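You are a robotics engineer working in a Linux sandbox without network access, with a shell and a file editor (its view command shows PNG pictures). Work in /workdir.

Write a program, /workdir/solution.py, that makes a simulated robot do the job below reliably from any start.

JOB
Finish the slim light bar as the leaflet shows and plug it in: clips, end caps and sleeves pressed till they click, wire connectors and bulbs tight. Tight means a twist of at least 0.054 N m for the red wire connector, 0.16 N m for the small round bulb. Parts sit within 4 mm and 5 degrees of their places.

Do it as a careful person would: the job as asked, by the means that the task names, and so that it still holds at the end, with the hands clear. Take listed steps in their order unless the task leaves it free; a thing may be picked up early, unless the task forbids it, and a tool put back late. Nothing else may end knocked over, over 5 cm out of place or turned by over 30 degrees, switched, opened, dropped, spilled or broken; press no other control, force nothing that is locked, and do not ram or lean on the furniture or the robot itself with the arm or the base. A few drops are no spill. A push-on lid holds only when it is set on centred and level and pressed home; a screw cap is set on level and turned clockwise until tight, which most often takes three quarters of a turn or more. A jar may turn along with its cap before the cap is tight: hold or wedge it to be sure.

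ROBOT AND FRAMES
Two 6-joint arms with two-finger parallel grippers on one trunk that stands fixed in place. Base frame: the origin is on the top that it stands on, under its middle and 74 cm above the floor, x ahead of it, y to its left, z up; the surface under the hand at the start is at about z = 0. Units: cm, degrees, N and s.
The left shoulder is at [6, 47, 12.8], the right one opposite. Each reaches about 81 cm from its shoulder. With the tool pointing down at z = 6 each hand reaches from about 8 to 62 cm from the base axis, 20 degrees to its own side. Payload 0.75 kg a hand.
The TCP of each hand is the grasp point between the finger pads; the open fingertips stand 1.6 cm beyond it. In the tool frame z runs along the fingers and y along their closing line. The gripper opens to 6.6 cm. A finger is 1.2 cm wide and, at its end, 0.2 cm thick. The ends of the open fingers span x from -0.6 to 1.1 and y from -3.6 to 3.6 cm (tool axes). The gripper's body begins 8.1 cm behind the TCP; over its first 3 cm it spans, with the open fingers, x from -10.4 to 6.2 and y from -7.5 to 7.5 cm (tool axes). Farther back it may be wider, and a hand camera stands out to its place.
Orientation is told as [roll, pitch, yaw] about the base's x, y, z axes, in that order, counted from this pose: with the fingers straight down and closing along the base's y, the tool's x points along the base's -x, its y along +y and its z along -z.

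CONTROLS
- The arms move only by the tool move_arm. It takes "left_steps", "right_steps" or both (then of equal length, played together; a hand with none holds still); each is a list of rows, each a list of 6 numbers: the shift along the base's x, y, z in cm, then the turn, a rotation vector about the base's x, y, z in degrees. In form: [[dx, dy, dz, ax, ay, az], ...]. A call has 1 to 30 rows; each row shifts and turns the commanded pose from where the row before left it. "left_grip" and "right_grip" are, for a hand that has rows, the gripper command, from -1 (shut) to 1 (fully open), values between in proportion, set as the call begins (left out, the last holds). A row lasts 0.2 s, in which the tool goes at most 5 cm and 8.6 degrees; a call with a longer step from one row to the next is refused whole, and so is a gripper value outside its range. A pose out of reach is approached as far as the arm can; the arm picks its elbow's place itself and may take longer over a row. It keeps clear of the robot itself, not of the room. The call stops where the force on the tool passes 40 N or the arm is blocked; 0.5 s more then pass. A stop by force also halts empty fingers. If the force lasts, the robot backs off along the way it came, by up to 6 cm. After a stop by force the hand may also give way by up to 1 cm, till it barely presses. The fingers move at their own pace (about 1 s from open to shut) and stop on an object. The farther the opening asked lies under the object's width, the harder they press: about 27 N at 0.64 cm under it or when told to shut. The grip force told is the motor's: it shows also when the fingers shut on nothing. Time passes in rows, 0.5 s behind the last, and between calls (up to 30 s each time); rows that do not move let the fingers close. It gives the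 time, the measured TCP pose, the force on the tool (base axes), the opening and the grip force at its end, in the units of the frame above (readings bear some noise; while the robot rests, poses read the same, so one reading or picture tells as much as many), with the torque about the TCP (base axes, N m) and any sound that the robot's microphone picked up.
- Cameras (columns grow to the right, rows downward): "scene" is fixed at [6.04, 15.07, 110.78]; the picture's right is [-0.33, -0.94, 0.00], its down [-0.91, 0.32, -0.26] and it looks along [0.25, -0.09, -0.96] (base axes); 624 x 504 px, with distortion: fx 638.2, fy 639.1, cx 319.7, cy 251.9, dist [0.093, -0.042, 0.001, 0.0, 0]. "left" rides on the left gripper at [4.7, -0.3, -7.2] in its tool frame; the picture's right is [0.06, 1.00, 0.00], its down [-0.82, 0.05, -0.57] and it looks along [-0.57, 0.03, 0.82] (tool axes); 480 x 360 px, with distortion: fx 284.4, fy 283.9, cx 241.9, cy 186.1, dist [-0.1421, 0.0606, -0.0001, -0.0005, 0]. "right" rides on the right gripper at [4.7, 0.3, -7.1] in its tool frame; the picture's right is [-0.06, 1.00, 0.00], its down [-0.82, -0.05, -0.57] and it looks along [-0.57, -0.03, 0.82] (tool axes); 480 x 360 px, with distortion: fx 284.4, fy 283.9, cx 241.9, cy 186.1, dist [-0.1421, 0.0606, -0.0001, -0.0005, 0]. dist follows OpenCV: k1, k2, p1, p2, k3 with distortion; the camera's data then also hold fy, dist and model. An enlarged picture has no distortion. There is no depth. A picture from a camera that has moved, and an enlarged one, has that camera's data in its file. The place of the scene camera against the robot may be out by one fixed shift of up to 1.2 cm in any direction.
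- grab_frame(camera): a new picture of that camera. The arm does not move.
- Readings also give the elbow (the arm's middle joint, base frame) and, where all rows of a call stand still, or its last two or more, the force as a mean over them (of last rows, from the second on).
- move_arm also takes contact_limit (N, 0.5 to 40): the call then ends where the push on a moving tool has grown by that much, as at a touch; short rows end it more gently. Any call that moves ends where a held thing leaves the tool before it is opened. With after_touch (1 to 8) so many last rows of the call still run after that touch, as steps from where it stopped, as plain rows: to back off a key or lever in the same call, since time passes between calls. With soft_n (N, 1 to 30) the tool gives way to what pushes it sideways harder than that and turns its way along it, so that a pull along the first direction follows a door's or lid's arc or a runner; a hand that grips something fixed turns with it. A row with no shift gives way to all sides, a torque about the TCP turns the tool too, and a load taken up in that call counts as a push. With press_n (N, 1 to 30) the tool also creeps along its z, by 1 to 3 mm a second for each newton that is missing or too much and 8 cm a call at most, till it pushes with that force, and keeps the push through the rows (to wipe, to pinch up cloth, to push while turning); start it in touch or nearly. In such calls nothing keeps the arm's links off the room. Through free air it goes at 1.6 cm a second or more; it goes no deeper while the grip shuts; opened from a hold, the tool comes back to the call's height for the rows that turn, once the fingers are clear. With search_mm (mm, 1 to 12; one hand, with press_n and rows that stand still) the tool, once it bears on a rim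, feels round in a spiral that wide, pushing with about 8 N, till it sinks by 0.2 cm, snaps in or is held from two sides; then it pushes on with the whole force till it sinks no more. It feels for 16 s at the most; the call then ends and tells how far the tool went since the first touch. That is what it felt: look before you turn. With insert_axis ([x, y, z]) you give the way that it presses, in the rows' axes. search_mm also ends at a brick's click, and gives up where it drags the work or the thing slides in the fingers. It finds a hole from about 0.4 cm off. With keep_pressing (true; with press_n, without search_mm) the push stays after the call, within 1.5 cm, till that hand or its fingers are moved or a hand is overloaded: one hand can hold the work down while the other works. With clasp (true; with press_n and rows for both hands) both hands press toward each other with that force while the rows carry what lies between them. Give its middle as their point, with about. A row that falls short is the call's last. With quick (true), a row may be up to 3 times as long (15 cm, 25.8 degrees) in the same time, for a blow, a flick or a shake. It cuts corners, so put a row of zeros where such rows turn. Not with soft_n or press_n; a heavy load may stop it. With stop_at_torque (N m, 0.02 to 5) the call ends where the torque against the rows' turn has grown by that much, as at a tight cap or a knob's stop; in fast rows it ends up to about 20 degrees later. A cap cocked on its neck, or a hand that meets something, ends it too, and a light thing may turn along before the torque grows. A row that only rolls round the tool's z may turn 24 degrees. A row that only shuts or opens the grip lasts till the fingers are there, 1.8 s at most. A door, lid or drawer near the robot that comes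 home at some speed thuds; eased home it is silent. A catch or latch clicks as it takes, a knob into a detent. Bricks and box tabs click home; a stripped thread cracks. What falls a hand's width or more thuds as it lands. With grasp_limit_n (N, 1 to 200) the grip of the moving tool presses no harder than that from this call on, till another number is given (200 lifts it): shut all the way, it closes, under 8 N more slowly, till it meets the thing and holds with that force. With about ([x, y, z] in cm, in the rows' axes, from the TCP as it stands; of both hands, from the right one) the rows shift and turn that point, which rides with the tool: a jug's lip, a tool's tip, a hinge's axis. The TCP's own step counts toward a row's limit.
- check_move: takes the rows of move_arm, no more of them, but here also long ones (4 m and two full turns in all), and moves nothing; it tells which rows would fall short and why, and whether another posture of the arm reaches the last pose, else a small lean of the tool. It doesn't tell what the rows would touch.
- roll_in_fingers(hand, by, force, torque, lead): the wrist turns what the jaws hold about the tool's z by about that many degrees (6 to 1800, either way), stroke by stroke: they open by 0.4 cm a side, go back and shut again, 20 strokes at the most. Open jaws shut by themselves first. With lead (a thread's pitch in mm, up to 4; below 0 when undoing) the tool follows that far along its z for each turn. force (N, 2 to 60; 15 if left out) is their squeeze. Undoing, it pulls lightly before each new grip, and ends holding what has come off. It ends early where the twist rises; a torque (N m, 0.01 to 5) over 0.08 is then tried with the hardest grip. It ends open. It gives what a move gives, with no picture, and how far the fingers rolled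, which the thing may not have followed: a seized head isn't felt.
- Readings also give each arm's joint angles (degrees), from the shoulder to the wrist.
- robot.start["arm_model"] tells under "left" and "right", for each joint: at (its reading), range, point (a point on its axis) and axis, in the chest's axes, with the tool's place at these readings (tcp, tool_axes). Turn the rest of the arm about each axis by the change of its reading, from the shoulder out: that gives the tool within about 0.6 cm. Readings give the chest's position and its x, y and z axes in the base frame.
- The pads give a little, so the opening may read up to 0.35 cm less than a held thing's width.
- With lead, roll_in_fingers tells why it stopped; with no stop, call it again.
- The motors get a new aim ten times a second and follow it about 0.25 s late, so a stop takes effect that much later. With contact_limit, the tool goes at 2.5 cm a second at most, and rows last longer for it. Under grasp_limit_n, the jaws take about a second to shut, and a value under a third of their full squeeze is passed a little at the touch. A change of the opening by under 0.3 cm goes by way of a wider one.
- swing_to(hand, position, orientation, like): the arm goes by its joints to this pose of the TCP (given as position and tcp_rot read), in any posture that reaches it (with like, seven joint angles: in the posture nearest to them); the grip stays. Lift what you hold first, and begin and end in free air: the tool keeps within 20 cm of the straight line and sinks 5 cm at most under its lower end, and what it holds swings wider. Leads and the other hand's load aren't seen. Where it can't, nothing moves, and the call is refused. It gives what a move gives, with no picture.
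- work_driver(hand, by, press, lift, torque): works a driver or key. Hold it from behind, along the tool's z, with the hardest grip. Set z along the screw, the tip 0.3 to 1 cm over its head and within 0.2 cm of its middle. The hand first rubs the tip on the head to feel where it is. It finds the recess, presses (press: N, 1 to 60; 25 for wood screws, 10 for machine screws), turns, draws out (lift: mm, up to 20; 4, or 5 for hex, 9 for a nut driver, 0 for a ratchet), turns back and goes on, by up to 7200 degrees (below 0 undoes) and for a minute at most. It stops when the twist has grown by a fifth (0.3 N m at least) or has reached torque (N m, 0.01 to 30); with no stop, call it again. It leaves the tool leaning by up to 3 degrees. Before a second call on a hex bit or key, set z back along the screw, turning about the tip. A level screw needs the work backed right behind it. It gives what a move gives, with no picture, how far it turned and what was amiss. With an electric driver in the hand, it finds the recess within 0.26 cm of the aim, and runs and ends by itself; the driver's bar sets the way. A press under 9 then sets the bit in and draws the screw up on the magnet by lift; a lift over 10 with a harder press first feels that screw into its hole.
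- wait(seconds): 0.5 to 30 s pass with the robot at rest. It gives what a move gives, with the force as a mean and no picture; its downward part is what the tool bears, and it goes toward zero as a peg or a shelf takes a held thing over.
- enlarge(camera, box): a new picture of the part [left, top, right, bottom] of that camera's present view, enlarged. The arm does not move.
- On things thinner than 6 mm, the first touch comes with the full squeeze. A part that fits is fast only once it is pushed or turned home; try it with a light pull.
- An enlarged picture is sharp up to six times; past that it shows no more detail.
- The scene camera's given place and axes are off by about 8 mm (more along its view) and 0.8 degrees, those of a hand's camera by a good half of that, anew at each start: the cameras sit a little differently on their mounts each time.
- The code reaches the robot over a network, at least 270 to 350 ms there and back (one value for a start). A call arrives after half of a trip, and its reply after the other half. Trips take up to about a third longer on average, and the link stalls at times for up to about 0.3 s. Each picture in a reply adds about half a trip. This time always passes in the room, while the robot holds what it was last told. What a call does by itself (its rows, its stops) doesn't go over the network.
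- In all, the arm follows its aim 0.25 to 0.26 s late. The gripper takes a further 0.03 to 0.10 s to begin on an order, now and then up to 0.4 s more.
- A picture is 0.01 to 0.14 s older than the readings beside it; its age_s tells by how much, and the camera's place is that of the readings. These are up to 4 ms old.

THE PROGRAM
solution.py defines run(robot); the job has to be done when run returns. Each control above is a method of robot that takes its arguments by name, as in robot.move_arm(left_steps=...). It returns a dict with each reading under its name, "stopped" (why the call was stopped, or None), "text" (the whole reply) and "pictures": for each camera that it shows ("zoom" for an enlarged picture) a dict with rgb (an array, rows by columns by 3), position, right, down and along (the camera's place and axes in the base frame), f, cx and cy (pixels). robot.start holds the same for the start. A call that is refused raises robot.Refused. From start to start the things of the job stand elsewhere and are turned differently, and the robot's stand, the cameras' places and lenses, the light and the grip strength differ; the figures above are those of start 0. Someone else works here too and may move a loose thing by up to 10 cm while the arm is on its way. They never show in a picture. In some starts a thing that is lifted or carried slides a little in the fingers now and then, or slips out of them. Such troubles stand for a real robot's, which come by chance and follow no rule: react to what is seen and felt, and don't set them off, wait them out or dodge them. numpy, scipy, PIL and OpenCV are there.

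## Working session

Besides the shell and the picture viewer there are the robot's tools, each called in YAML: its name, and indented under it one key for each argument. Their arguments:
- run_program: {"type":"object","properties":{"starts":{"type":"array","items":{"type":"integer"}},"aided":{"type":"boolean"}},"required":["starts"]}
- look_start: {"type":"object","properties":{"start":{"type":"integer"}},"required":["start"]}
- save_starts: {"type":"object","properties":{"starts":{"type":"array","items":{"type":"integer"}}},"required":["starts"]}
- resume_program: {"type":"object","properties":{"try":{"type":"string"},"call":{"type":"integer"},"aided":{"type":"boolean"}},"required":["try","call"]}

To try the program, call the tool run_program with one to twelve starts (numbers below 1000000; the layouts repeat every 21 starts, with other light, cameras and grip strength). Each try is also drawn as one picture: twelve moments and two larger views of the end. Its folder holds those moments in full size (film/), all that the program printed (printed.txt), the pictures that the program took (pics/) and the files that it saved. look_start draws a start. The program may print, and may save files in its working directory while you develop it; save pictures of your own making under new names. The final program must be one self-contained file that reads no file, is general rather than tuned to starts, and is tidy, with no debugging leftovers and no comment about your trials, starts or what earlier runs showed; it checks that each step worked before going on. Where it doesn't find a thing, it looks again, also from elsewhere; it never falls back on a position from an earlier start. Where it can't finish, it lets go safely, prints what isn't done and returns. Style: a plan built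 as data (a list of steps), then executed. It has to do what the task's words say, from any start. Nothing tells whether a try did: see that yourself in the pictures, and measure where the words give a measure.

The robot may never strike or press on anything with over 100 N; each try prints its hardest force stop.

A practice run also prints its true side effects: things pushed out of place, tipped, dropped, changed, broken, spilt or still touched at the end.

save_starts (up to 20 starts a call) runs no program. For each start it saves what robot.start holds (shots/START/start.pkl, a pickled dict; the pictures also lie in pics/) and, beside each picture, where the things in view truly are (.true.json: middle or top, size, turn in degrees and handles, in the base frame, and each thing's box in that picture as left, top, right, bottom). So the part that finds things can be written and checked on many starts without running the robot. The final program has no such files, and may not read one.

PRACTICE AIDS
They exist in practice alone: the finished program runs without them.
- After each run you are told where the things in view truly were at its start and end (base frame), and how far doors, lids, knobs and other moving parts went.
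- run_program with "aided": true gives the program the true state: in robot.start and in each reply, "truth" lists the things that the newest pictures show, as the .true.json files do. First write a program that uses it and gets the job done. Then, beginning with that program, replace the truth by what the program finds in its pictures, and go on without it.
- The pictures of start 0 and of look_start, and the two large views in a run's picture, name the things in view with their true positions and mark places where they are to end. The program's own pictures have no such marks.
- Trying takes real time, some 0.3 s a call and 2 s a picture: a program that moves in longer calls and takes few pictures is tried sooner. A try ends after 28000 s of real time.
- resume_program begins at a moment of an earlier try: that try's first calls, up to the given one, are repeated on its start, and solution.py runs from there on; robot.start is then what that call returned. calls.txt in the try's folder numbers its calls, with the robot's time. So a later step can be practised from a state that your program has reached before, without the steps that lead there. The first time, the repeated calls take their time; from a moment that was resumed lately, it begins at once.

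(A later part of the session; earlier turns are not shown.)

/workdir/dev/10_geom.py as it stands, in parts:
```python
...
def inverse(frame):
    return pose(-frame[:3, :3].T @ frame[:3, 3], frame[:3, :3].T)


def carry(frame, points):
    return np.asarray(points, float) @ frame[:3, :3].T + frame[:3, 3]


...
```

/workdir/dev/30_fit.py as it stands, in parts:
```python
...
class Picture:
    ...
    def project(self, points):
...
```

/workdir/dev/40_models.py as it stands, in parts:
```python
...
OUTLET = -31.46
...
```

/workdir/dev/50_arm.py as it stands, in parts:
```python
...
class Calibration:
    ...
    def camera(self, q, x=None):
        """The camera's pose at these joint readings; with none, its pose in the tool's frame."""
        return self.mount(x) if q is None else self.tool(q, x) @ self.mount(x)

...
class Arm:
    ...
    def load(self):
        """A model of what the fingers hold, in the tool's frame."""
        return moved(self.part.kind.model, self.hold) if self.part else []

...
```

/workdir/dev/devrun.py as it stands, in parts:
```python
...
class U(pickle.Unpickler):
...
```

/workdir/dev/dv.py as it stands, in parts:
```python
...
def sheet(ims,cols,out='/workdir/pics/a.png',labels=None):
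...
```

```bash
cd /workdir/dev; cat 55_bar.py 60_table.py 65_grasp.py
```

```text
# ---------------------------------------------------------------- finding the bar

def from_above(picture, image, grid, height):
    """The image as it lies on a surface over this grid of (x, y), and where the picture shows that surface."""
    points = carry(inverse(picture.camera), np.dstack([grid, np.broadcast_to(height, grid.shape[:2])]))
    pixels = picture.project(points)
    return sampled(image, pixels), picture.shows(points) & (sampled(picture.clear(), pixels) > 0.5)


def surface_tints(pictures):
    """The chroma of the wood and of the board in the pictures of one camera."""
    grid = np.dstack(np.meshgrid(np.arange(-28.0, 17), np.arange(-44.0, 45), indexing="ij"))
    on_board = np.all((grid > BOARD[0].corners.min(0)[:2]) & (grid < BOARD[0].corners.max(0)[:2]), -1)
    views = [from_above(picture, picture.chroma(), grid, BOARD_TOP * on_board) for picture in pictures]
    return [np.median(np.vstack([chroma[seen & where] for chroma, seen in views]), 0)
            for where in (~on_board, on_board & (grid[..., 0] > 4))]


def rough_bar(pictures):
    """The bar's frame in the robot's base: where its board covers the most blue."""
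    xs, ys = np.arange(0.0, 75), np.arange(-65.0, 65)
    total, count = 0, 0
    for picture in pictures:
        blue = (picture.smooth[..., 2] - picture.smooth[..., 0]) / (picture.smooth.sum(2) + 30)
        blue, seen = from_above(picture, blue, np.dstack(np.meshgrid(xs, ys, indexing="ij")), BOARD_TOP)
        total, count = total + blue * seen, count + seen
    blue = total / np.maximum(count, 1)
    low, high = np.percentile(blue[count > 0], (25, 92))
    blue = np.clip((blue - low) / (high - low) - 0.4, -0.4, 0.6) * (count > 0)
    grid = np.dstack(np.meshgrid(np.arange(-30.0, 31), np.arange(-50.0, 51), indexing="ij"))
    best = []
    for yaw in range(-10, 11):
        own = grid @ turn_z(yaw)[:2, :2]
        inside = np.all((own > BOARD[0].corners.min(0)[:2]) & (own < BOARD[0].corners.max(0)[:2]), -1)
        score = cv2.filter2D(blue, -1, inside / inside.sum(), borderType=cv2.BORDER_CONSTANT)
        i, j = np.unravel_index(score.argmax(), score.shape)
        best.append((score[i, j] - 0.0005 * yaw ** 2, xs[i], ys[j], yaw))
    _, x, y, yaw = max(best)
    return pose((x, y, 0), turn_z(yaw))


# ---------------------------------------------------------------- what stands on the table

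@dataclass(eq=False)
class Part:
    kind: Kind
    frame: np.ndarray
    trust: float  # how well its last picture bore it out, from 0 to 1
    state: str = "loose"  # or "held", or "fitted"

    @property
    def middle(self):
        return carry(self.frame, self.kind.middle)

    @property
    def model(self):
        return moved(self.kind.model, self.frame)


def disc(radius):
    return cv2.getStructuringElement(cv2.MORPH_ELLIPSE, (2 * round(radius) + 1,) * 2)


class Relief:
    """The height of things on the table, and the same widened by some margins."""
    CELL, CORNER, SHAPE = 0.2, np.array([-60, -80]), (600, 800)

    def __init__(self, model):
        self.maps = {0: np.zeros(self.SHAPE, np.float32)}
        bodies = [carry(frame, solid.corners) for solid, frame in model if isinstance(solid, Solid)]
        for corners in sorted(bodies, key=lambda corners: corners[:, 2].max()):
            cells = ((corners[:, 1::-1] - self.CORNER[::-1]) / self.CELL).round().astype(np.int32)
            cv2.fillConvexPoly(self.maps[0], cv2.convexHull(cells), float(corners[:, 2].max()))

    def height(self, points, margin=0):
        if margin not in self.maps:
            self.maps[margin] = cv2.dilate(self.maps[0], disc(margin / self.CELL))
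        cells = np.clip(((points[..., :2] - self.CORNER) / self.CELL).round().astype(int), 0, np.subtract(self.SHAPE, 1))
        return self.maps[margin][cells[..., 0], cells[..., 1]]

    def headroom(self, points, margin=0):
        return float((points[..., 2] - self.height(points, margin)).min())


class Table:
    """All that is known to stand on the table, in the bar's frame."""
    CELL = 0.4

    def __init__(self, base, shoulders):
        self.base = base  # the robot's base
        feet = [Round(x, y, z, radius, weight=0) for x, y, _ in shoulders for z, radius in (((0, 2.5), 11.5), ((0, 16), 8.5))]
        self.robot = placed(feet + [Round(0, 0, (0, 8), 6, weight=0), Round(0, 0, (0, 90), 3, weight=0)], base)
        self.leaflet = []
        self.parts = []
        self.floors = Relief(placed([BOARD[0], FRAME[0]]))
        xs, ys = np.arange(-4, 76, self.CELL), np.arange(-62, 62, self.CELL)
        self.grid = np.dstack(np.meshgrid(xs, ys, indexing="ij")) + base[:2, 3]
        self.ground = self.floors.height(self.grid)
        self.clutter = np.zeros(self.ground.shape, bool)

    def of(self, kind, state):
        return [part for part in self.parts if part.kind is kind and part.state == state]

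    def things(self, without=()):
        """A model of everything but the bar and its board."""
        parts = [part for part in self.parts if part.state != "held" and part not in without]
        return self.robot + self.leaflet + [item for part in parts for item in part.model]

    def model(self, without=()):
        return placed(BOARD + FRAME + CHANNEL) + self.things(without)

    def find_leaflet(self, pictures):
        sights = [(picture, picture.camera) for picture in pictures]
        fits = [fit_model(sights, LEAFLET, pose((19, y, 0)), np.diag([1.2, 2.5, 0.01, 0.01, 0.3, 2]), count=1)
                for y in range(-16, 17, 8)]
        self.leaflet = placed(LEAFLET_ROOM, max(fits, key=lambda fit: fit.quality).frame)

    def vote(self, pictures, colour, level, others=()):
        """For each cell of the table, how far the pictures agree on this colour at this height over it."""
        total, weight = 0, 0.25
        for picture in pictures:
            free = ~picture.covered(others, inverse(picture.camera), 1)
            found, seen = from_above(picture, np.dstack([picture.colour(colour), free]), self.grid, self.ground + level)
            near = seen * found[..., 1] * 15 / np.linalg.norm(self.grid - picture.camera[:2, 3], axis=2).clip(15)
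            total, weight = total + near * found[..., 0], weight + near
        return np.float32(total / weight)

    def find_clutter(self, pictures):
        """Big patches that are not bare table: a cloth, the floor beyond the edge."""
        covered = np.uint8((self.vote(pictures, "bare", 0) < 0.2) & (self.ground == 0))
        self.clutter = cv2.dilate(cv2.erode(covered, disc(4.5 / self.CELL)), disc(5.5 / self.CELL)) > 0

    def likely_spots(self, kind, pictures, others, count):
        """Where the pictures agree on a patch of the part's colour and size, as (x, y, yaw)."""
        share = self.vote(pictures, kind.colour, carry(kind.resting(0, 0, 0), kind.middle)[2], others) * ~self.clutter
        half = np.array({COVER: (2.9, 23.2), BULB: (2.3, 2.3), SLEEVE: (2.9, 2.9), CAP: (1.6, 1.6)}.get(kind, (0.8, 0.8)))
        reach = np.arange(-round((half.max() + 3) / self.CELL), round((half.max() + 3) / self.CELL) + 1) * self.CELL
        around = np.dstack(np.meshgrid(reach, reach, indexing="ij"))
        yaws = np.arange(-90, 90, 3) if kind is COVER else [0]
        scores = []
        for yaw in yaws:
            outside = ((np.abs(around @ turn_z(yaw)[:2, :2]) - half).max(2) if kind is COVER
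                       else np.linalg.norm(around, axis=2) - half[0])
            inner = (outside <= 0) & (outside > (-1.1 if kind is SLEEVE else -9))
            rim = (outside > 1) & (outside < 2.5) | (outside < -1.7) & (kind is SLEEVE)
            scores.append(cv2.filter2D(share, -1, inner / inner.sum() - rim / rim.sum(), borderType=cv2.BORDER_CONSTANT))
        score, yaw = np.max(scores, 0), np.take(yaws, np.argmax(scores, 0))
        spots = []
        while len(spots) < count and score.max() > 0.05:
            best = np.unravel_index(score.argmax(), score.shape)
            spots.append((*self.grid[best], yaw[best]))
            score[np.linalg.norm(self.grid - self.grid[best], axis=2) < half[0] + 1.6] = 0
        return spots

    def leeway(self, kind, frame, shift, spin):
        """A basis for how a part may lie off this resting pose: more if it lies across an edge."""
        points = carry(frame, kind.points)
        foot = points[points[:, 2] < points[:, 2].min() + 1]
        step = self.floors.height(foot, 0.4).max() > self.floors.height(foot).min()
        lying = kind.turns == 0 and frame[2, 2] < 0.7
        tilt = 9 if step else 5 if lying else 0.6
        tilts = (min(tilt, 1.5), tilt) if kind is COVER else (tilt, tilt)
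        spread = np.diag([shift, shift, 0.3 if step else 0.07, *tilts, spin if kind.turns or lying else 0.01])
        return adjoint(inverse(frame) @ pose(carry(frame, kind.middle))) @ spread

    def judge(self, kind, pictures, others, guess, shift=0.4, spin=8):
        """Fits a part near the guess. Gives it with how far it is to be believed."""
        place = carry(guess, kind.middle)
        others = [(solid, frame) for solid, frame in others
                  if length(carry(frame, solid.centre) - place) < (solid.radius or 0) + kind.radius + 12]
        fit = fit_model([(picture, picture.camera) for picture in pictures], kind.model, guess,
                        self.leeway(kind, guess, shift, spin), others, count=1)
        inside, spill, area = 0, 0, 5
        for picture in pictures:
            in_camera = inverse(picture.camera)
            free = (picture.clear() > 0) & ~picture.covered(others, in_camera, 1)
            around = round(1.5 * picture.focus[0] / length(picture.camera[:3, 3] - place))
            own, near, far = (picture.covered(kind.model, in_camera @ fit.frame, margin) & free for margin in (0, 2, around))
            colour = picture.colour(kind.colour)
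            inside, spill, area = inside + colour[own].sum(), spill + colour[far & ~near].sum(), area + own.sum()
        match = min(inside / area / (0.3 if kind is SLEEVE else 0.6), 1) ** 0.5 * (1 - min(0.7 * spill / area, 0.5))
        return Part(kind, fit.frame, fit.quality * match * fit.support / (fit.support + 3) - 0.003 * fit.strain ** 2)

    def identify(self, kind, pictures, others, spot):
        """The best fit of a part near this spot, over all its ways to lie."""
        place = np.array([*spot[:2], float(self.floors.height(np.array(spot[:2])))])
        pictures = sorted((p for p in pictures if p.sees(place + kind.middle, others) or kind is COVER),
                          key=lambda p: length(p.camera[:3, 3] - place))[:6 if kind is COVER else 3]
        parts = []
        for rest, rotation in enumerate(kind.rests):
            upright = turn(rotation)[2, 2] ** 2 > 0.9
            yaws = [spot[2]] if kind is COVER else [0] if upright and not kind.turns else range(0, 180 if upright else 360, 20)
            guesses = [slide(pictures, kind, kind.resting(*place, yaw, rest)) for yaw in yaws]
            for _, guess in sorted(guesses, key=lambda item: -item[0])[:2 if upright else 3]:
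                parts.append(self.judge(kind, pictures, others, guess, spin=2 if kind is COVER else 8))
                parts[-1].trust -= 0.02 if rest else 0
        self.last_all = parts
        return max(parts, key=lambda part: part.trust)

    def find(self, kind, pictures):
        """Adds the parts of this kind that are not known yet, as far as the pictures show them."""
        wanted = kind.count - sum(part.kind is kind for part in self.parts)
        others, found = self.model()[1:], []
        for spot in self.likely_spots(kind, pictures, others, wanted + 4):
            if sum(part.trust > 0.55 for part in found) < wanted:
                part = self.identify(kind, pictures, others, spot)
                if all(length(part.middle - other.middle) > min(kind.radius, 3) for other in found):
                    found.append(part)
        found.sort(key=lambda part: -part.trust)
        self.last = found
        self.parts += [part for part in found[:wanted] if part.trust > 0.4]


def slide(pictures, kind, guess):
    """Slides a part over the table to where its outline best meets the edges: the score and that pose."""
    steps = np.linspace(-1, 1, 11) * np.clip(0.6 * kind.radius, 0.8, 2.5)
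    shifts = np.array(list(product(steps, steps)))
    score = np.zeros(len(shifts))
    for picture in pictures:
        in_camera = inverse(picture.camera) @ guess
        outline = Outline(picture, kind.model, in_camera, spacing=3)
        if len(outline.points):
            pixels, normals, rates = outline.linearised(in_camera, np.r_[guess[:2, :3].T, np.zeros((3, 2))])
            blur = int(np.clip(0.7 * np.abs(rates).max() * (steps[1] - steps[0]), 1, 5))
            found = sampled(picture.directions(blur), pixels + np.einsum("nik,hk->hni", rates, shifts))
            doubled = np.c_[normals[:, 0] ** 2 - normals[:, 1] ** 2, 2 * normals.prod(1)]
            score += np.einsum("hnk,nk,n->h", found, doubled, outline.weights) / (outline.weights.sum() + 10)
    return score.max(), shifted(guess, (*shifts[score.argmax()], 0))


# ---------------------------------------------------------------- choosing grasps and ways

def backed(tool, distance):
    return tool @ pose((0, 0, -distance))


def within_reach(arm, tool, bend=30):
    """The pose, drawn toward the shoulder as far as the arm needs to reach it with its elbow bent."""
    inward = unit((carry(arm.calibration.base(), arm.linkage.shoulder) - tool[:3, 3]) * (1, 1, 0))
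    for _ in range(60):
        if arm.joints(tool)[2] > bend:
            break
        tool = shifted(tool, 0.5 * inward)
    return tool


@dataclass
class Grasp:
    frame: np.ndarray  # the tool's pose in the part's frame
    width: float
    cost: float

    @property
    def opening(self):
        return round(min(self.width + 1.2, Arm.OPEN), 1)


def grasps(kind):
    """All ways to hold a part: leaning about the closing line, and less deep where the table is in the way."""
    for rank, (yaw, height, width, depth) in enumerate(kind.grips):
        for lean, back in product(range(-70, 71, 10), (0, 0.3, 0.6)):
            frame = pose((0, 0, height), turn_z(yaw) @ turn_y(lean) @ DOWN)
            yield Grasp(backed(frame, depth + back), width, 0.5 * rank + abs(lean) / 8 + 3 * back)


def spins(kind, frame, free=False):
    """The poses of a part that look like this one; if free, all its turns about its z."""
    return [frame @ pose(rotation=turn_z(yaw)) for yaw in range(0, 360, 15 if free or not kind.turns else 360 // kind.turns)]


def effort(arm, relief, tool, gap, rise):
    """How awkward a pose is for the hand, which must also be able to rise from it; inf if it won't do."""
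    tilt, roll = angle_between(tool[:3, 2], -Z), abs(math.degrees(math.asin(tool[2, 1])))
    if tilt > 65 or roll > 30:
        return math.inf
    cost = (tilt / 40) ** 2 + (roll / 10) ** 2
    for pose_, weight in ((tool, 1), (shifted(tool, rise * Z), 0.3)):
        q = arm.joints(pose_)
        if not arm.linkage.allows(q, 3):
            return math.inf
        cost += weight * ((max(55 - q[2], 0) / 12) ** 2 + abs(q[5]) / 300 + max(q[2] - 150, 0) / 10)
    points = carry(tool, hand_points(gap))
    for margin, penalty in ((1.2, 0), (0.6, 0.5), (0.3, 2), (0, 8)):
        if relief.headroom(points, margin) > 0.15:
            return cost + penalty
    return math.inf


def best_pose(arm, relief, grasp, frames, rise):
    """Of these poses of a part, the one that the hand holds most easily: (effort, pose)."""
    return min(((effort(arm, relief, frame @ grasp.frame, grasp.opening, rise), frame) for frame in frames),
               key=lambda item: item[0])


@dataclass
class Carry:
    """One arm takes a part from one pose to another."""
    cost: float
    arm: Arm = None
    grasp: Grasp = None
    start: np.ndarray = None
    end: np.ndarray = None


def best_carry(arms, relief, kind, starts, ends, rise):
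    best = Carry(math.inf)
    for grasp, arm in product(sorted(grasps(kind), key=lambda grasp: grasp.cost), arms):
        if grasp.cost < best.cost:
            taking, start = best_pose(arm, relief, grasp, starts, 3)
            if grasp.cost + taking < best.cost:
                giving, end = best_pose(arm, relief, grasp, ends, rise)
                best = min(best, Carry(grasp.cost + taking + giving, arm, grasp, start, end), key=lambda c: c.cost)
    return best


def eased(start, end, linkage):
    """Joint readings from one posture to another, gathering and losing speed gently."""
    distance = length(linkage.tool(end)[:3, 3] - linkage.tool(start)[:3, 3])
    count = int(max(np.abs(end - start).max() / 5.2, distance / 3)) + 2
    return [start + (end - start) * (0.5 - 0.5 * math.cos(math.pi * k / count)) for k in range(1, count + 1)]


def way_to(arm, relief, goal):
    """Joint readings that take the hand to the goal, rising as far as the things between need."""
    start, points, best = arm.tool, arm.points(), (-math.inf, None)
    low = min(start[2, 3], goal[2, 3])
    for height in [-math.inf, *np.arange(low + 2, low + 24, 2)]:
        a, b = (end if height <= end[2, 3] else within_reach(arm, shifted(end, (height - end[2, 3]) * Z))
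                for end in (start, goal))
        middle = eased(arm.joints(a), arm.joints(b), arm.linkage)
        ends = [arm.line(a, 2.5) if a is not start else [], arm.line(goal, 2.5, b) if b is not goal else []]
        room = min([relief.headroom(carry(arm.calibration.tool(q), points), 2) - 1.5 for q in middle]
                   + [relief.headroom(carry(arm.calibration.tool(q), points), 0.3) + 0.5 for q in ends[0][1:] + ends[1]])
        best = max(best, (room, ends[0] + middle + ends[1]), key=lambda item: item[0])
        if room > 0:
            break
    return best[1]
```

```bash
cd /workdir/dev; cat 70_job.py devrun.py dv.py mk.sh sh.py; cat e12.py e13.py e14.py e15.py
```

```text
# ---------------------------------------------------------------- looking, picking up and putting down

BAR = placed(BOARD + FRAME + CHANNEL)
VIEWS = [(44, 32, 34, 60), (40, 32, 30, 30), (40, 24, 34, 0), (36, 20, 34, -135), (36, 20, 30, -165), (32, 24, 34, -180)]
PARK = (20, 45, 24, 0)


def view_pose(arm, x, y, z, yaw):
    """A pose with the fingers down, in the robot's base; mirrored for the right arm."""
    return pose((x, arm.sign * y, z), turn_z(arm.sign * yaw) @ DOWN)


class Lost(Trouble):
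    """A part is not where it was thought to be."""

    def __init__(self, part):
        super().__init__("lost the " + part.kind.name)
        self.part = part


class Worker:
    def __init__(self, robot):
        self.arms = [Arm(robot, side) for side in ("left", "right")]
        self.table = None
        self.pictures = []

    def swing(self, arm, view):
        arm.follow(eased(arm.q, arm.linkage.joints(view_pose(arm, *view)), arm.linkage))

    def survey(self):
        """Looks over the table with both hands, finds the bar and learns where each hand truly is."""
        sets = {}
        self.swing(self.arms[0], PARK)
        for arm in self.arms[::-1]:
            sets[arm] = []
            for view in VIEWS:
                self.swing(arm, view)
                sets[arm].append(arm.look())
            if arm is self.arms[1]:
                self.swing(arm, PARK)
        self.pictures = [picture for pictures in sets.values() for picture in pictures]
        base = inverse(rough_bar(self.pictures))
        for arm, pictures in sets.items():
            self.calibrate(arm, pictures, base)
        self.table = Table(self.arms[0].calibration.base(), [arm.linkage.shoulder for arm in self.arms])
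        self.table.find_leaflet(self.pictures)
        self.table.find_clutter(self.pictures)
        for kind in KINDS:
            self.table.find(kind, self.pictures)

    def calibrate(self, arm, pictures, base):
        known = arm.calibration = Calibration(arm.linkage, arm.told_mount, base)
        known.learn(None, fit_model([(picture, known.mount()) for picture in pictures], finger_outline(arm.gap),
                                    np.eye(4), known.doubt(None)))
        for picture in pictures:
            picture.screens = moved(fingers(arm.gap), inverse(known.mount()))
        for picture in sorted(pictures, key=lambda p: -Outline(p, BAR, inverse(known.camera(p.q))).weights.sum()):
            fit = fit_model([(picture, known.camera(picture.q))], BAR, np.eye(4), known.doubt(picture.q))
            LOG("   bar %.2f/%.0f/%.1f" % (fit.quality, fit.support, fit.strain))
            if fit.quality > 0.5 and fit.support > 40 and (fit.strain < 2.5 or len(known.records) < 3):
                known.learn(picture.q, fit)
        if len(known.records) < 3:
            raise Trouble("the bar was not found")
        for picture in pictures:
            picture.camera = known.camera(picture.q)
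        arm.tints = surface_tints(pictures)
        for picture in pictures:
            picture.tints = arm.tints

    def observe(self, arm):
        """A picture. What it shows of the bar goes into the calibration and sets the camera's pose."""
        picture = arm.look()
        known, things = arm.calibration, self.table.things()
        fit = fit_model([(picture, picture.camera)], BAR, np.eye(4), known.doubt(arm.q, (0.08, 0.2)), things, count=0)
        LOG("   bar %.2f/%.0f/%.1f" % (fit.quality, fit.support, fit.strain),
            step_to(inverse(fit.frame) @ arm.tool, arm.tool))
        SHOW("bar", picture, BAR, inverse(picture.camera) @ fit.frame, things)
        if fit.quality > 0.45 and fit.support > 40:
            known.anchor(arm.q, fit)
            picture.camera = known.camera(arm.q)
        return picture

    def travel(self, arm, goal, gap=None):
        for other in self.arms:
            other.calibration.local = np.eye(4)
            parked = other.calibration.base() @ view_pose(other, *PARK)
            if other is not arm and length(other.tool[:3, 3] - parked[:3, 3]) > 8:
                other.follow(way_to(other, Relief(self.table.model()), parked))
        arm.follow(way_to(arm, Relief(self.table.model()), goal), gap=gap)

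    def sight(self, arm, part, ways=True):
        """Finds the part anew in a close picture."""
        picture = self.observe(arm)
        others = self.table.model([part])[1:]
        seen = self.table.judge(part.kind, [picture], others, part.frame)
        LOG("   sight %.2f" % seen.trust, step_to(seen.frame, part.frame), TRUTH(self, part, seen.frame))
        SHOW("sight", picture, part.kind.model, inverse(picture.camera) @ seen.frame)
        if seen.trust < 0.4:
            raise Lost(part)
        part.frame, part.trust = seen.frame, seen.trust

    def look_around(self, place):
        """Pictures of a place from a few sides."""
        relief, pictures = Relief(self.table.model()), []
        views = [(arm, pose(place, turn_z(yaw) @ turn_y(lean) @ DOWN) @ pose((3.6, 0, -18)))
                 for arm in self.arms for yaw in range(0, 360, 30) for lean in (-30, -15, 0, 15, 30)]
        costs = [effort(arm, relief, shifted(tool, -3 * Z), Arm.OPEN, 4) for arm, tool in views]
        arm = views[np.argmin(costs)][0]
        for index in np.argsort(costs):
            eye = (views[index][1] @ arm.calibration.mount())[:3, 3]
            if (views[index][0] is arm and costs[index] < 20 and len(pictures) < 3
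                    and all(length(eye - picture.camera[:3, 3]) > 8 for picture in pictures)):
                self.travel(arm, views[index][1], Arm.OPEN)
                pictures.append(self.observe(arm))
        return pictures

    def seek(self, part):
        """Looks for a lost part around where it was."""
        self.table.parts.remove(part)
        self.table.find(part.kind, self.look_around(part.middle * (1, 1, 0)))
        LOG("seek", [(p.middle, round(p.trust, 2)) for p in self.table.last])

    def feel(self, arm, picture, spread=(0.12, 0.04, 0.12, 1, 2, 1)):
        """Measures how the part lies in the fingers."""
        kind = arm.part.kind
        picture.screens = moved(fingers(arm.gap), inverse(arm.calibration.mount()))
        basis = adjoint(inverse(arm.hold)) @ np.diag(spread)
        fit = fit_model([(picture, arm.calibration.mount())], kind.model, arm.hold, basis, count=0)
        LOG("   feel %.2f/%.0f/%.1f" % (fit.quality, fit.support, fit.strain), step_to(fit.frame, arm.hold),
            TRUTH(self, arm.part, arm.tool @ fit.frame))
        SHOW("feel", picture, kind.model, inverse(arm.calibration.mount()) @ fit.frame)
        arm.hold = fit.frame

    def pick(self, part, plan):
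        arm, grasp = plan.arm, plan.grasp
        part.frame = plan.start
        self.travel(arm, within_reach(arm, backed(part.frame @ grasp.frame, 8)), Arm.OPEN)
        self.sight(arm, part)
        top = carry(part.frame, part.kind.points)[:, 2].max()
        tool = part.frame @ grasp.frame
        above = (top + 0.9 - carry(tool, FINGER[:4])[:, 2].min()) / -tool[2, 2]
        arm.follow(arm.line(backed(tool, above)))
        self.sight(arm, part)
        tool = part.frame @ grasp.frame
        arm.follow(arm.line(backed(tool, above - 0.5), 0.2), gap=grasp.opening)
        arm.follow(arm.line(tool, 0.5))
        arm.grip(0, grasp_limit_n=200)
        arm.hold = inverse(arm.tool) @ part.frame
        LOG("   gripped", arm.gap, arm.reply[arm.side + "_grasp_force"], step_to(arm.tool, tool))
        if not -0.45 < arm.gap - grasp.width < 0.25:
            raise Trouble("missed the " + part.kind.name)
        arm.part, part.state = part, "held"
        arm.hold = shifted(arm.hold, -carry(arm.hold, part.kind.middle)[1] * Y)
        arm.follow(arm.line(shifted(arm.tool, 3 * Z)))

    def poise(self, arm, goal, height):
        """Brings the held part to stand just so high over its place."""
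        self.travel(arm, shifted(goal, (height + 2) * Z) @ inverse(arm.hold))
        for extra in (0.8, 0):
            self.feel(arm, self.observe(arm))
            arm.follow(arm.line(shifted(goal, (height + extra) * Z) @ inverse(arm.hold), 0.5))
        self.feel(arm, self.observe(arm))

    def release(self, arm, state):
        part = arm.part
        part.frame, part.state, arm.part = arm.held, state, None
        arm.grip(min(arm.gap + 1.1, Arm.OPEN))
        arm.follow(arm.line(backed(arm.tool, 4)))

    def stations(self, part, relief):
        """Clear, level spots between the arms, the best first."""
        table = self.table
        spots = carry(table.base, list(product(np.arange(11, 32, 1.5), np.arange(-12, 13, 1.5), [0])))
        spots[:, 2] = table.floors.height(spots)
        level = np.all([table.floors.height(spots + 2.2 * turn_z(a)[:, 0]) == spots[:, 2] for a in range(0, 360, 45)], 0)
        room = sum(relief.height(spots, margin) <= spots[:, 2] + 1 for margin in (3, 4, 5, 6.5, 8))
        cost = np.linalg.norm(spots - carry(table.base, (21, 0, 0)), axis=1) / 5 - room
        return [spots[i] for i in np.argsort(cost) if level[i] and room[i]]

    def route(self, part, ends, rise):
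        """The carries that bring a part to its place: one, or two with a put-down between them."""
        kind, relief = part.kind, Relief(self.table.model([part]))
        starts = spins(kind, part.frame)
        routes = [[best_carry(self.arms, relief, kind, starts, ends, rise)]]
        if routes[0][0].cost > 8:
            for spot, yaw in product(self.stations(part, relief)[:1], range(0, 180, 30) if kind.turns else [0]):
                between = spins(kind, kind.resting(*spot, yaw))
                routes.append([best_carry(self.arms, relief, kind, starts, between, 3),
                               best_carry(self.arms, relief, kind, between, ends, rise)])
        return min(routes, key=cost_of)

    def put_down(self, arm, goal):
        self.poise(arm, goal, 0.6)
        arm.push(goal @ inverse(arm.hold), 2)
        LOG("   put down", step_to(arm.held, goal))
        self.release(arm, "loose")

    def fetch(self, kind, goal, rise):
        """Picks up the part that is most easily brought to this place. Gives the last carry."""
        while True:
            routes = {part: self.route(part, spins(kind, goal), rise) for part in self.table.of(kind, "loose")}
            part = min(routes, key=lambda part: cost_of(routes[part]))
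            LOG("route", kind.name, part.middle, [(c.cost, c.arm and (c.arm.side, six_of(c.grasp.frame))) for c in routes[part]])
            first = routes[part][0]
            try:
                self.pick(part, first)
            except Lost:
                self.seek(part)
                continue
            if len(routes[part]) == 1:
                return first
            self.put_down(first.arm, first.end)


def cost_of(route):
    return sum(leg.cost + 4 for leg in route)


# ---- development harness
import pickle, time, os, copy, io, sys
np.set_printoptions(precision=2, suppress=True, linewidth=200)
DEV={}
def LOG(*a):
    r=DEV.get('robot')
    if not r: return print(*a)
    if 'f' not in DEV: DEV['f']=open('log.txt','w')
    print('%d %.0fs'%(r.n,r.t),*a,file=DEV['f'],flush=True)
def TRUTH(w,part,frame):
    r=DEV['robot']
    if not r.truth: return ''
    if 'origin' not in DEV:
        p=[t for t in r.start['truth'] if 'plug' in t['name']]
        if not p: return ''
        DEV['origin']=np.array(p[0]['centre'][:2]+[0])+(12.2,31.4,0)
    tt=[t for t in r.truth if part.kind.name in t['name'] and 'centre' in t]
    if not tt: return 'no truth'
    c=carry(frame,(0,0,part.kind.points[:,2].max()/2))+DEV['origin']
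    t=min(tt,key=lambda t:length(c-t['centre']))
    return 'true-est %s yaw %.1f/%.1f tilt %.1f/%.1f'%(t['centre']-c,t.get('yaw',0),heading(frame[:,0]),t.get('tilt',0),angle_between(frame[:3,2],Z))
class Logged:
    def __init__(s, robot):
        s._r=robot; s.start=robot.start; s.Refused=robot.Refused; s.n=0; s.t=0; s.truth=robot.start.get('truth'); DEV['robot']=s
    def __getattr__(s, name):
        f=getattr(s._r,name)
        def call(**kw):
            r=f(**kw); s.n+=1; s.t=r.get('t',s.t)
            if 'truth' in r: s.truth=r['truth']
            odd={k:v for k,v in r.items() if not k.startswith(('left','right','chest')) and k not in('t','text','pictures','truth','taken') and v is not None}
            odd={k:v for k,v in odd.items() if not k.startswith(('stops so','stopped in'))}
            if odd: LOG('      >>',name,odd)
            return r
        return call
SHARED={k.name:k for k in KINDS}
class P(pickle.Pickler):
    def persistent_id(s,o):
        if isinstance(o,Kind): return o.name
        if isinstance(o,Logged): return 'robot'
        if isinstance(o,type) and o.__name__ in globals() and globals()[o.__name__] is o: return 'class '+o.__name__
class U(pickle.Unpickler):
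    def persistent_load(s,i): return DEV.get('robot') if i=='robot' else globals()[i[6:]] if i.startswith('class ') else SHARED[i]
def checkpoint(w,name):
    r=DEV['robot']
    for p in w.pictures: p.fields={}
    with open('cp_%s.pkl'%name,'wb') as f: P(f).dump((w,r.n,DEV.get('origin')))
    print('checkpoint',name,'call',r.n,'t',r.t)
def restore(path):
    w,n,o=U(open(path,'rb')).load(); r=DEV.get('robot')
    if o is not None: DEV['origin']=o
    if r:
        r.n=n
        for a in w.arms:
            if a.side+'_position' in r.start: a.take(r.start)
    return w
def seat(w,kind,goal,entry,forces=(4,10,14,18,24)):
    plan=w.fetch(kind,goal,entry+1); arm=plan.arm
    w.poise(arm,plan.end,entry+0.4); arm.clicked=False
    for f in forces:
        arm.push(plan.end@inverse(arm.hold),f); LOG('push',f,step_to(arm.held,plan.end),arm.force,arm.clicked,TRUTH(w,arm.part,arm.held))
        if arm.clicked: break
    w.feel(arm,w.observe(arm)); LOG('end',step_to(arm.held,plan.end))
    w.release(arm,'fitted'); w.observe(arm)
def SHOW(tag,pic,model,T,others=()):
    r=DEV.get('robot')
    if not r: return
    k=2 if tag=='bar' else 3; im=(255*(pic.rgb/255)**0.75).astype(np.uint8); im=cv2.resize(im,None,fx=k,fy=k,interpolation=cv2.INTER_CUBIC)
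    o=Outline(pic,model,T,others,spacing=3); px=pic.project(carry(T,o.points))
    for u,v in px: cv2.circle(im,(int(((u+.5)*k-.5)*16),int(((v+.5)*k-.5)*16)),14,(0,255,0),-1,cv2.LINE_AA,4)
    if len(px):
        c=(px.min(0)+px.max(0))/2*k; h=max((px.max(0)-px.min(0)).max()*k/2+50,150); a=np.maximum(c-(h*1.33,h),0).astype(int); b=(c+(h*1.33,h)).astype(int); im=im[a[1]:b[1],a[0]:b[0]]
    os.makedirs('ov',exist_ok=True); cv2.imwrite('ov/%03d_%s.jpg'%(r.n,tag),im[...,::-1],[1,92])
def say(r):
    return ' | '.join(l for l in r['text'].split('\n') if not l.startswith(('left_','right_','chest','t:','left joints','right joints')))
def near(name,y):
    return min([x for x in DEV['robot'].truth if name in x['name'] and 'centre' in x] or [dict(centre=[0,0,0],yaw=0)],key=lambda x:length(np.subtract(x['centre'][:2],(DEV['origin'][0],DEV['origin'][1]+y))))
import os,glob,pickle,time,json,sys
os.environ['OMP_NUM_THREADS']='1';os.environ['OPENBLAS_NUM_THREADS']='1'
for _f in sorted(glob.glob('/workdir/dev/[0-9][0-9]_*.py')): exec(compile(open(_f).read(),_f,'exec'))
exec(compile(open("/workdir/dev/devrun.py").read(),"devrun.py","exec"))
from PIL import Image
np.set_printoptions(precision=2, suppress=True, linewidth=200)
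def rpy(a): return Rotation.from_euler('xyz',a,degrees=True).as_matrix()@DOWN
def overlay(pic,items,scale=2,gamma=0.8):
    im=(255*(pic.rgb/255)**gamma).astype(np.uint8); im=cv2.resize(im,None,fx=scale,fy=scale,interpolation=cv2.INTER_CUBIC)
    for model,T,col in items:
        o=Outline(pic,model,T,spacing=3)
        for u,v in pic.project(carry(T,o.points)): cv2.circle(im,(int(((u+.5)*scale-.5)*16),int(((v+.5)*scale-.5)*16)),14,col,-1,cv2.LINE_AA,4)
    return im
def sheet(ims,cols,out='/workdir/pics/a.png',labels=None):
    h=max(i.shape[0] for i in ims);w=max(i.shape[1] for i in ims); rows=(len(ims)+cols-1)//cols
    W=np.zeros((h*rows,w*cols,3),np.uint8)
    for k,i in enumerate(ims):
        i=np.ascontiguousarray(i.astype(np.uint8))
        if labels: cv2.putText(i,str(labels[k]),(4,16),0,0.5,(255,255,0),1,cv2.LINE_AA)
        W[k//cols*h:k//cols*h+i.shape[0],k%cols*w:k%cols*w+i.shape[1]]=i
    Image.fromarray(W).save(out)
#!/bin/bash
cd /workdir/dev; cat "$@" > ../solution.py; python3 -m py_compile ../solution.py && date
# usage: sh.py run [n|list of picture numbers] : contact sheet of the program's pictures
import sys,glob,cv2,numpy as np,os
from PIL import Image
d='/workdir/runs/'+sys.argv[1]+('/' if '/' in sys.argv[1] else '/pics/')
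fs=sorted(glob.glob(d+'*.png')+glob.glob(d+'*.jpg'),key=lambda f:int(os.path.basename(f).split('_')[0]))
a=sys.argv[2:]
if len(a)==1 and a[0].startswith('-'): fs=fs[int(a[0]):]
elif a: fs=[f for f in fs if str(int(os.path.basename(f).split('_')[0])) in a]
n=len(fs); cols=1 if n==1 else 2 if n<=4 else 3 if n<=9 else 4
sc=min(1500/cols/480,2.2); ims=[]
for f in fs:
    im=np.array(Image.open(f).convert('RGB')); im=(255*(im/255)**0.8).astype(np.uint8); k=min(sc*480/im.shape[1],sc*360/im.shape[0]); im=cv2.resize(im,None,fx=k,fy=k,interpolation=cv2.INTER_CUBIC)
    cv2.putText(im,os.path.basename(f),(4,16),0,0.5,(255,255,0),1,cv2.LINE_AA); ims.append(im)
h=max(i.shape[0] for i in ims);w=max(i.shape[1] for i in ims);W=np.zeros((h*((n+cols-1)//cols),w*cols,3),np.uint8)
for k,i in enumerate(ims): W[k//cols*h:k//cols*h+i.shape[0],k%cols*w:k%cols*w+i.shape[1]]=i
Image.fromarray(W).save('/workdir/pics/a.png')
def strokes(w,arm,kind,y,top,squeeze,stop,tight,pitch,travel):
    _,height,width,depth=kind.grips[0]; robot=arm.robot
    for stroke in range(9):
        tool=pose((0,y,top-min(stroke*pitch*0.65,travel)+height+depth),DOWN)
        arm.grip(min(width+0.9,6.6)); arm.roll(tool,-118)
        q=arm.joints(tool); q[5]=-118; arm.follow([q]); arm.grip(0,grasp_limit_n=squeeze); LOG('grip',arm.gap,arm.reply[arm.side+'_grasp_force'],step_to(arm.tool,tool)[:3])
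        stopped=False
        try: arm.roll(tool,118,7,stop_at_torque=stop)
        except Trouble: stopped=True
        t=arm.twist(); arm.look(); tr=near(kind.name,y); LOG('stroke',arm.q[5].round(),round(t,3),arm.gap,step_to(arm.tool,tool)[:3],tr['centre'],tr['yaw'])
        if stopped:
            for k in range(2):
                arm.roll(tool,arm.q[5]+6,5); t=arm.twist(); arm.look(); tr=near(kind.name,y); LOG('test',arm.q[5].round(),round(t,3),arm.gap,step_to(arm.tool,tool)[:3],tr['centre'],tr['yaw'])
            if t>tight: break
    LOG(tr); arm.grip(min(width+0.9,6.6)); arm.follow(arm.line(shifted(arm.tool,5*Z))); arm.part.state='fitted'; arm.part.frame=pose((0,y,top-travel)); arm.part=None
def run(robot):
    robot=Logged(robot); w=restore('/workdir/runs/021_start0/cp_conn.pkl'); arm=w.arms[0]
    goal=pose((0,WIRES[0],3.4),turn_z(heading(arm.held[:,0])))
    arm.push(goal@inverse(arm.hold),2); LOG('push',step_to(arm.held,goal),arm.q,TRUTH(w,arm.part,arm.held))
    strokes(w,arm,CONNECTOR,WIRES[0],3.4,15,0.06,0.075,0.2,0.35)
    checkpoint(w,'c1')
    goal=pose((0,SOCKETS[0],6.3)); plan=w.fetch(BULB,goal,3); arm=plan.arm; w.poise(arm,plan.end,2.0)
    for f in (1,4):
        arm.push(plan.end@inverse(arm.hold),f); LOG('push',f,step_to(arm.held,plan.end),arm.force,TRUTH(w,arm.part,arm.held))
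    checkpoint(w,'b1')
    strokes(w,arm,BULB,SOCKETS[0],arm.held[2,3],12,0.18,0.2,0.3,0.8)
def run(robot):
    robot=Logged(robot); w=restore('/workdir/runs/021_start0/cp_conn.pkl'); arm=w.arms[0]
    tool=pose((0,WIRES[0],9),DOWN); q=arm.joints(tool); q[5]=-100; arm.follow(eased(arm.q,q,arm.linkage))
    LOG('rest',np.array([arm.roll(tool,-100,-100) for k in range(10)]))
    LOG('wait',np.array([robot.wait(seconds=2)['left_ft_torque'][2] for k in range(6)]))
    for rep in range(2):
        LOG('fwd',np.array([arm.roll(tool,a,a+8) for a in range(-100,100,8)]))
        arm.roll(tool,100,-100)
    for lim in (0.03,0.045,0.06,0.08):
        arm.roll(tool,arm.q[5],-150); out=[]
        while arm.q[5]<120 and len(out)<8:
            ax=arm.linkage.tool(arm.q)[:3,2]; q=arm.joints(tool); q=q+arm.sag(q)
            try: arm.command([np.r_[q[:5],a] for a in np.arange(arm.q[5],150,8.3)][:29],stop_at_torque=lim)
            except Trouble: pass
            out.append(round(arm.q[5]))
        LOG(lim,out,say(arm.reply))
def run(robot):
    robot=Logged(robot); w=restore('/workdir/runs/028_start0/cp_sleeve.pkl')
    seat(w,PLUG,pose((0,OUTLET,OUTLET_TOP-1.6)),1.6,(3,8,14,20))
    LOG(near('plug',OUTLET))
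def run(robot):
    robot=Logged(robot); w=restore('/workdir/runs/028_start0/cp_sleeve.pkl'); arm=w.arms[1]; pics=[]
    relief=Relief(w.table.model())
    for yaw,lean,d in ((0,0,10),(90,0,8),(-90,0,8),(0,-20,8),(0,-35,7),(0,20,8),(90,-25,8),(45,-25,8),(-45,-25,8),(180,-20,8),(135,-20,9),(0,-45,6)):
        T=pose((0,OUTLET,5),turn_z(yaw)@turn_y(lean)@DOWN)@pose((1.0,0,-d)); e=effort(arm,relief,T,6.6,2); LOG(yaw,lean,e)
        if e<30:
            w.travel(arm,T,6.6); p=w.observe(arm); p.fields={}; pics.append(p)
    with open('pics.pkl','wb') as f: P(f).dump(pics)
```

```bash
cd /workdir/dev; cat > t15.py <<'EOF'
exec(open('dv.py').read())
pics=U(open('/workdir/runs/030_start0/pics.pkl','rb')).load()
ims=[]
for p in pics:
    c=p.project(carry(inverse(p.camera),np.array([[0,OUTLET,4.5]])))[0]
    im=(255*(p.rgb/255)**0.9).astype(np.uint8)
    im=cv2.getRectSubPix(im,(200,200),tuple(map(float,c))); ims.append(cv2.resize(im,None,fx=2,fy=2,interpolation=cv2.INTER_CUBIC))
    print(p.camera[:3,3],c)
sheet(ims,4,labels=range(len(ims)))
EOF
python3 t15.py
```

```text
[ -5.91 -31.3   22.3 ] [245.98  99.89]
[ -0.06 -37.28  20.51] [245.28 109.21]
[  0.21 -25.55  20.49] [243.99 109.52]
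[-10.81 -31.24  17.71] [243.88 106.05]
[-12.99 -31.31  13.63] [244.01 107.99]
[ -0.31 -31.43  21.49] [248.07 118.  ]
[ -0.11 -43.19  16.68] [244.22 101.01]
[ -8.45 -39.69  16.51] [246.05 108.08]
[ -8.28 -23.16  16.54] [246.87 102.53]
[ 10.63 -31.55  17.52] [245.5  105.48]
[  7.78 -39.24  18.59] [246.72  98.53]
[-13.59 -31.65  10.43] [252.16 118.17]
```

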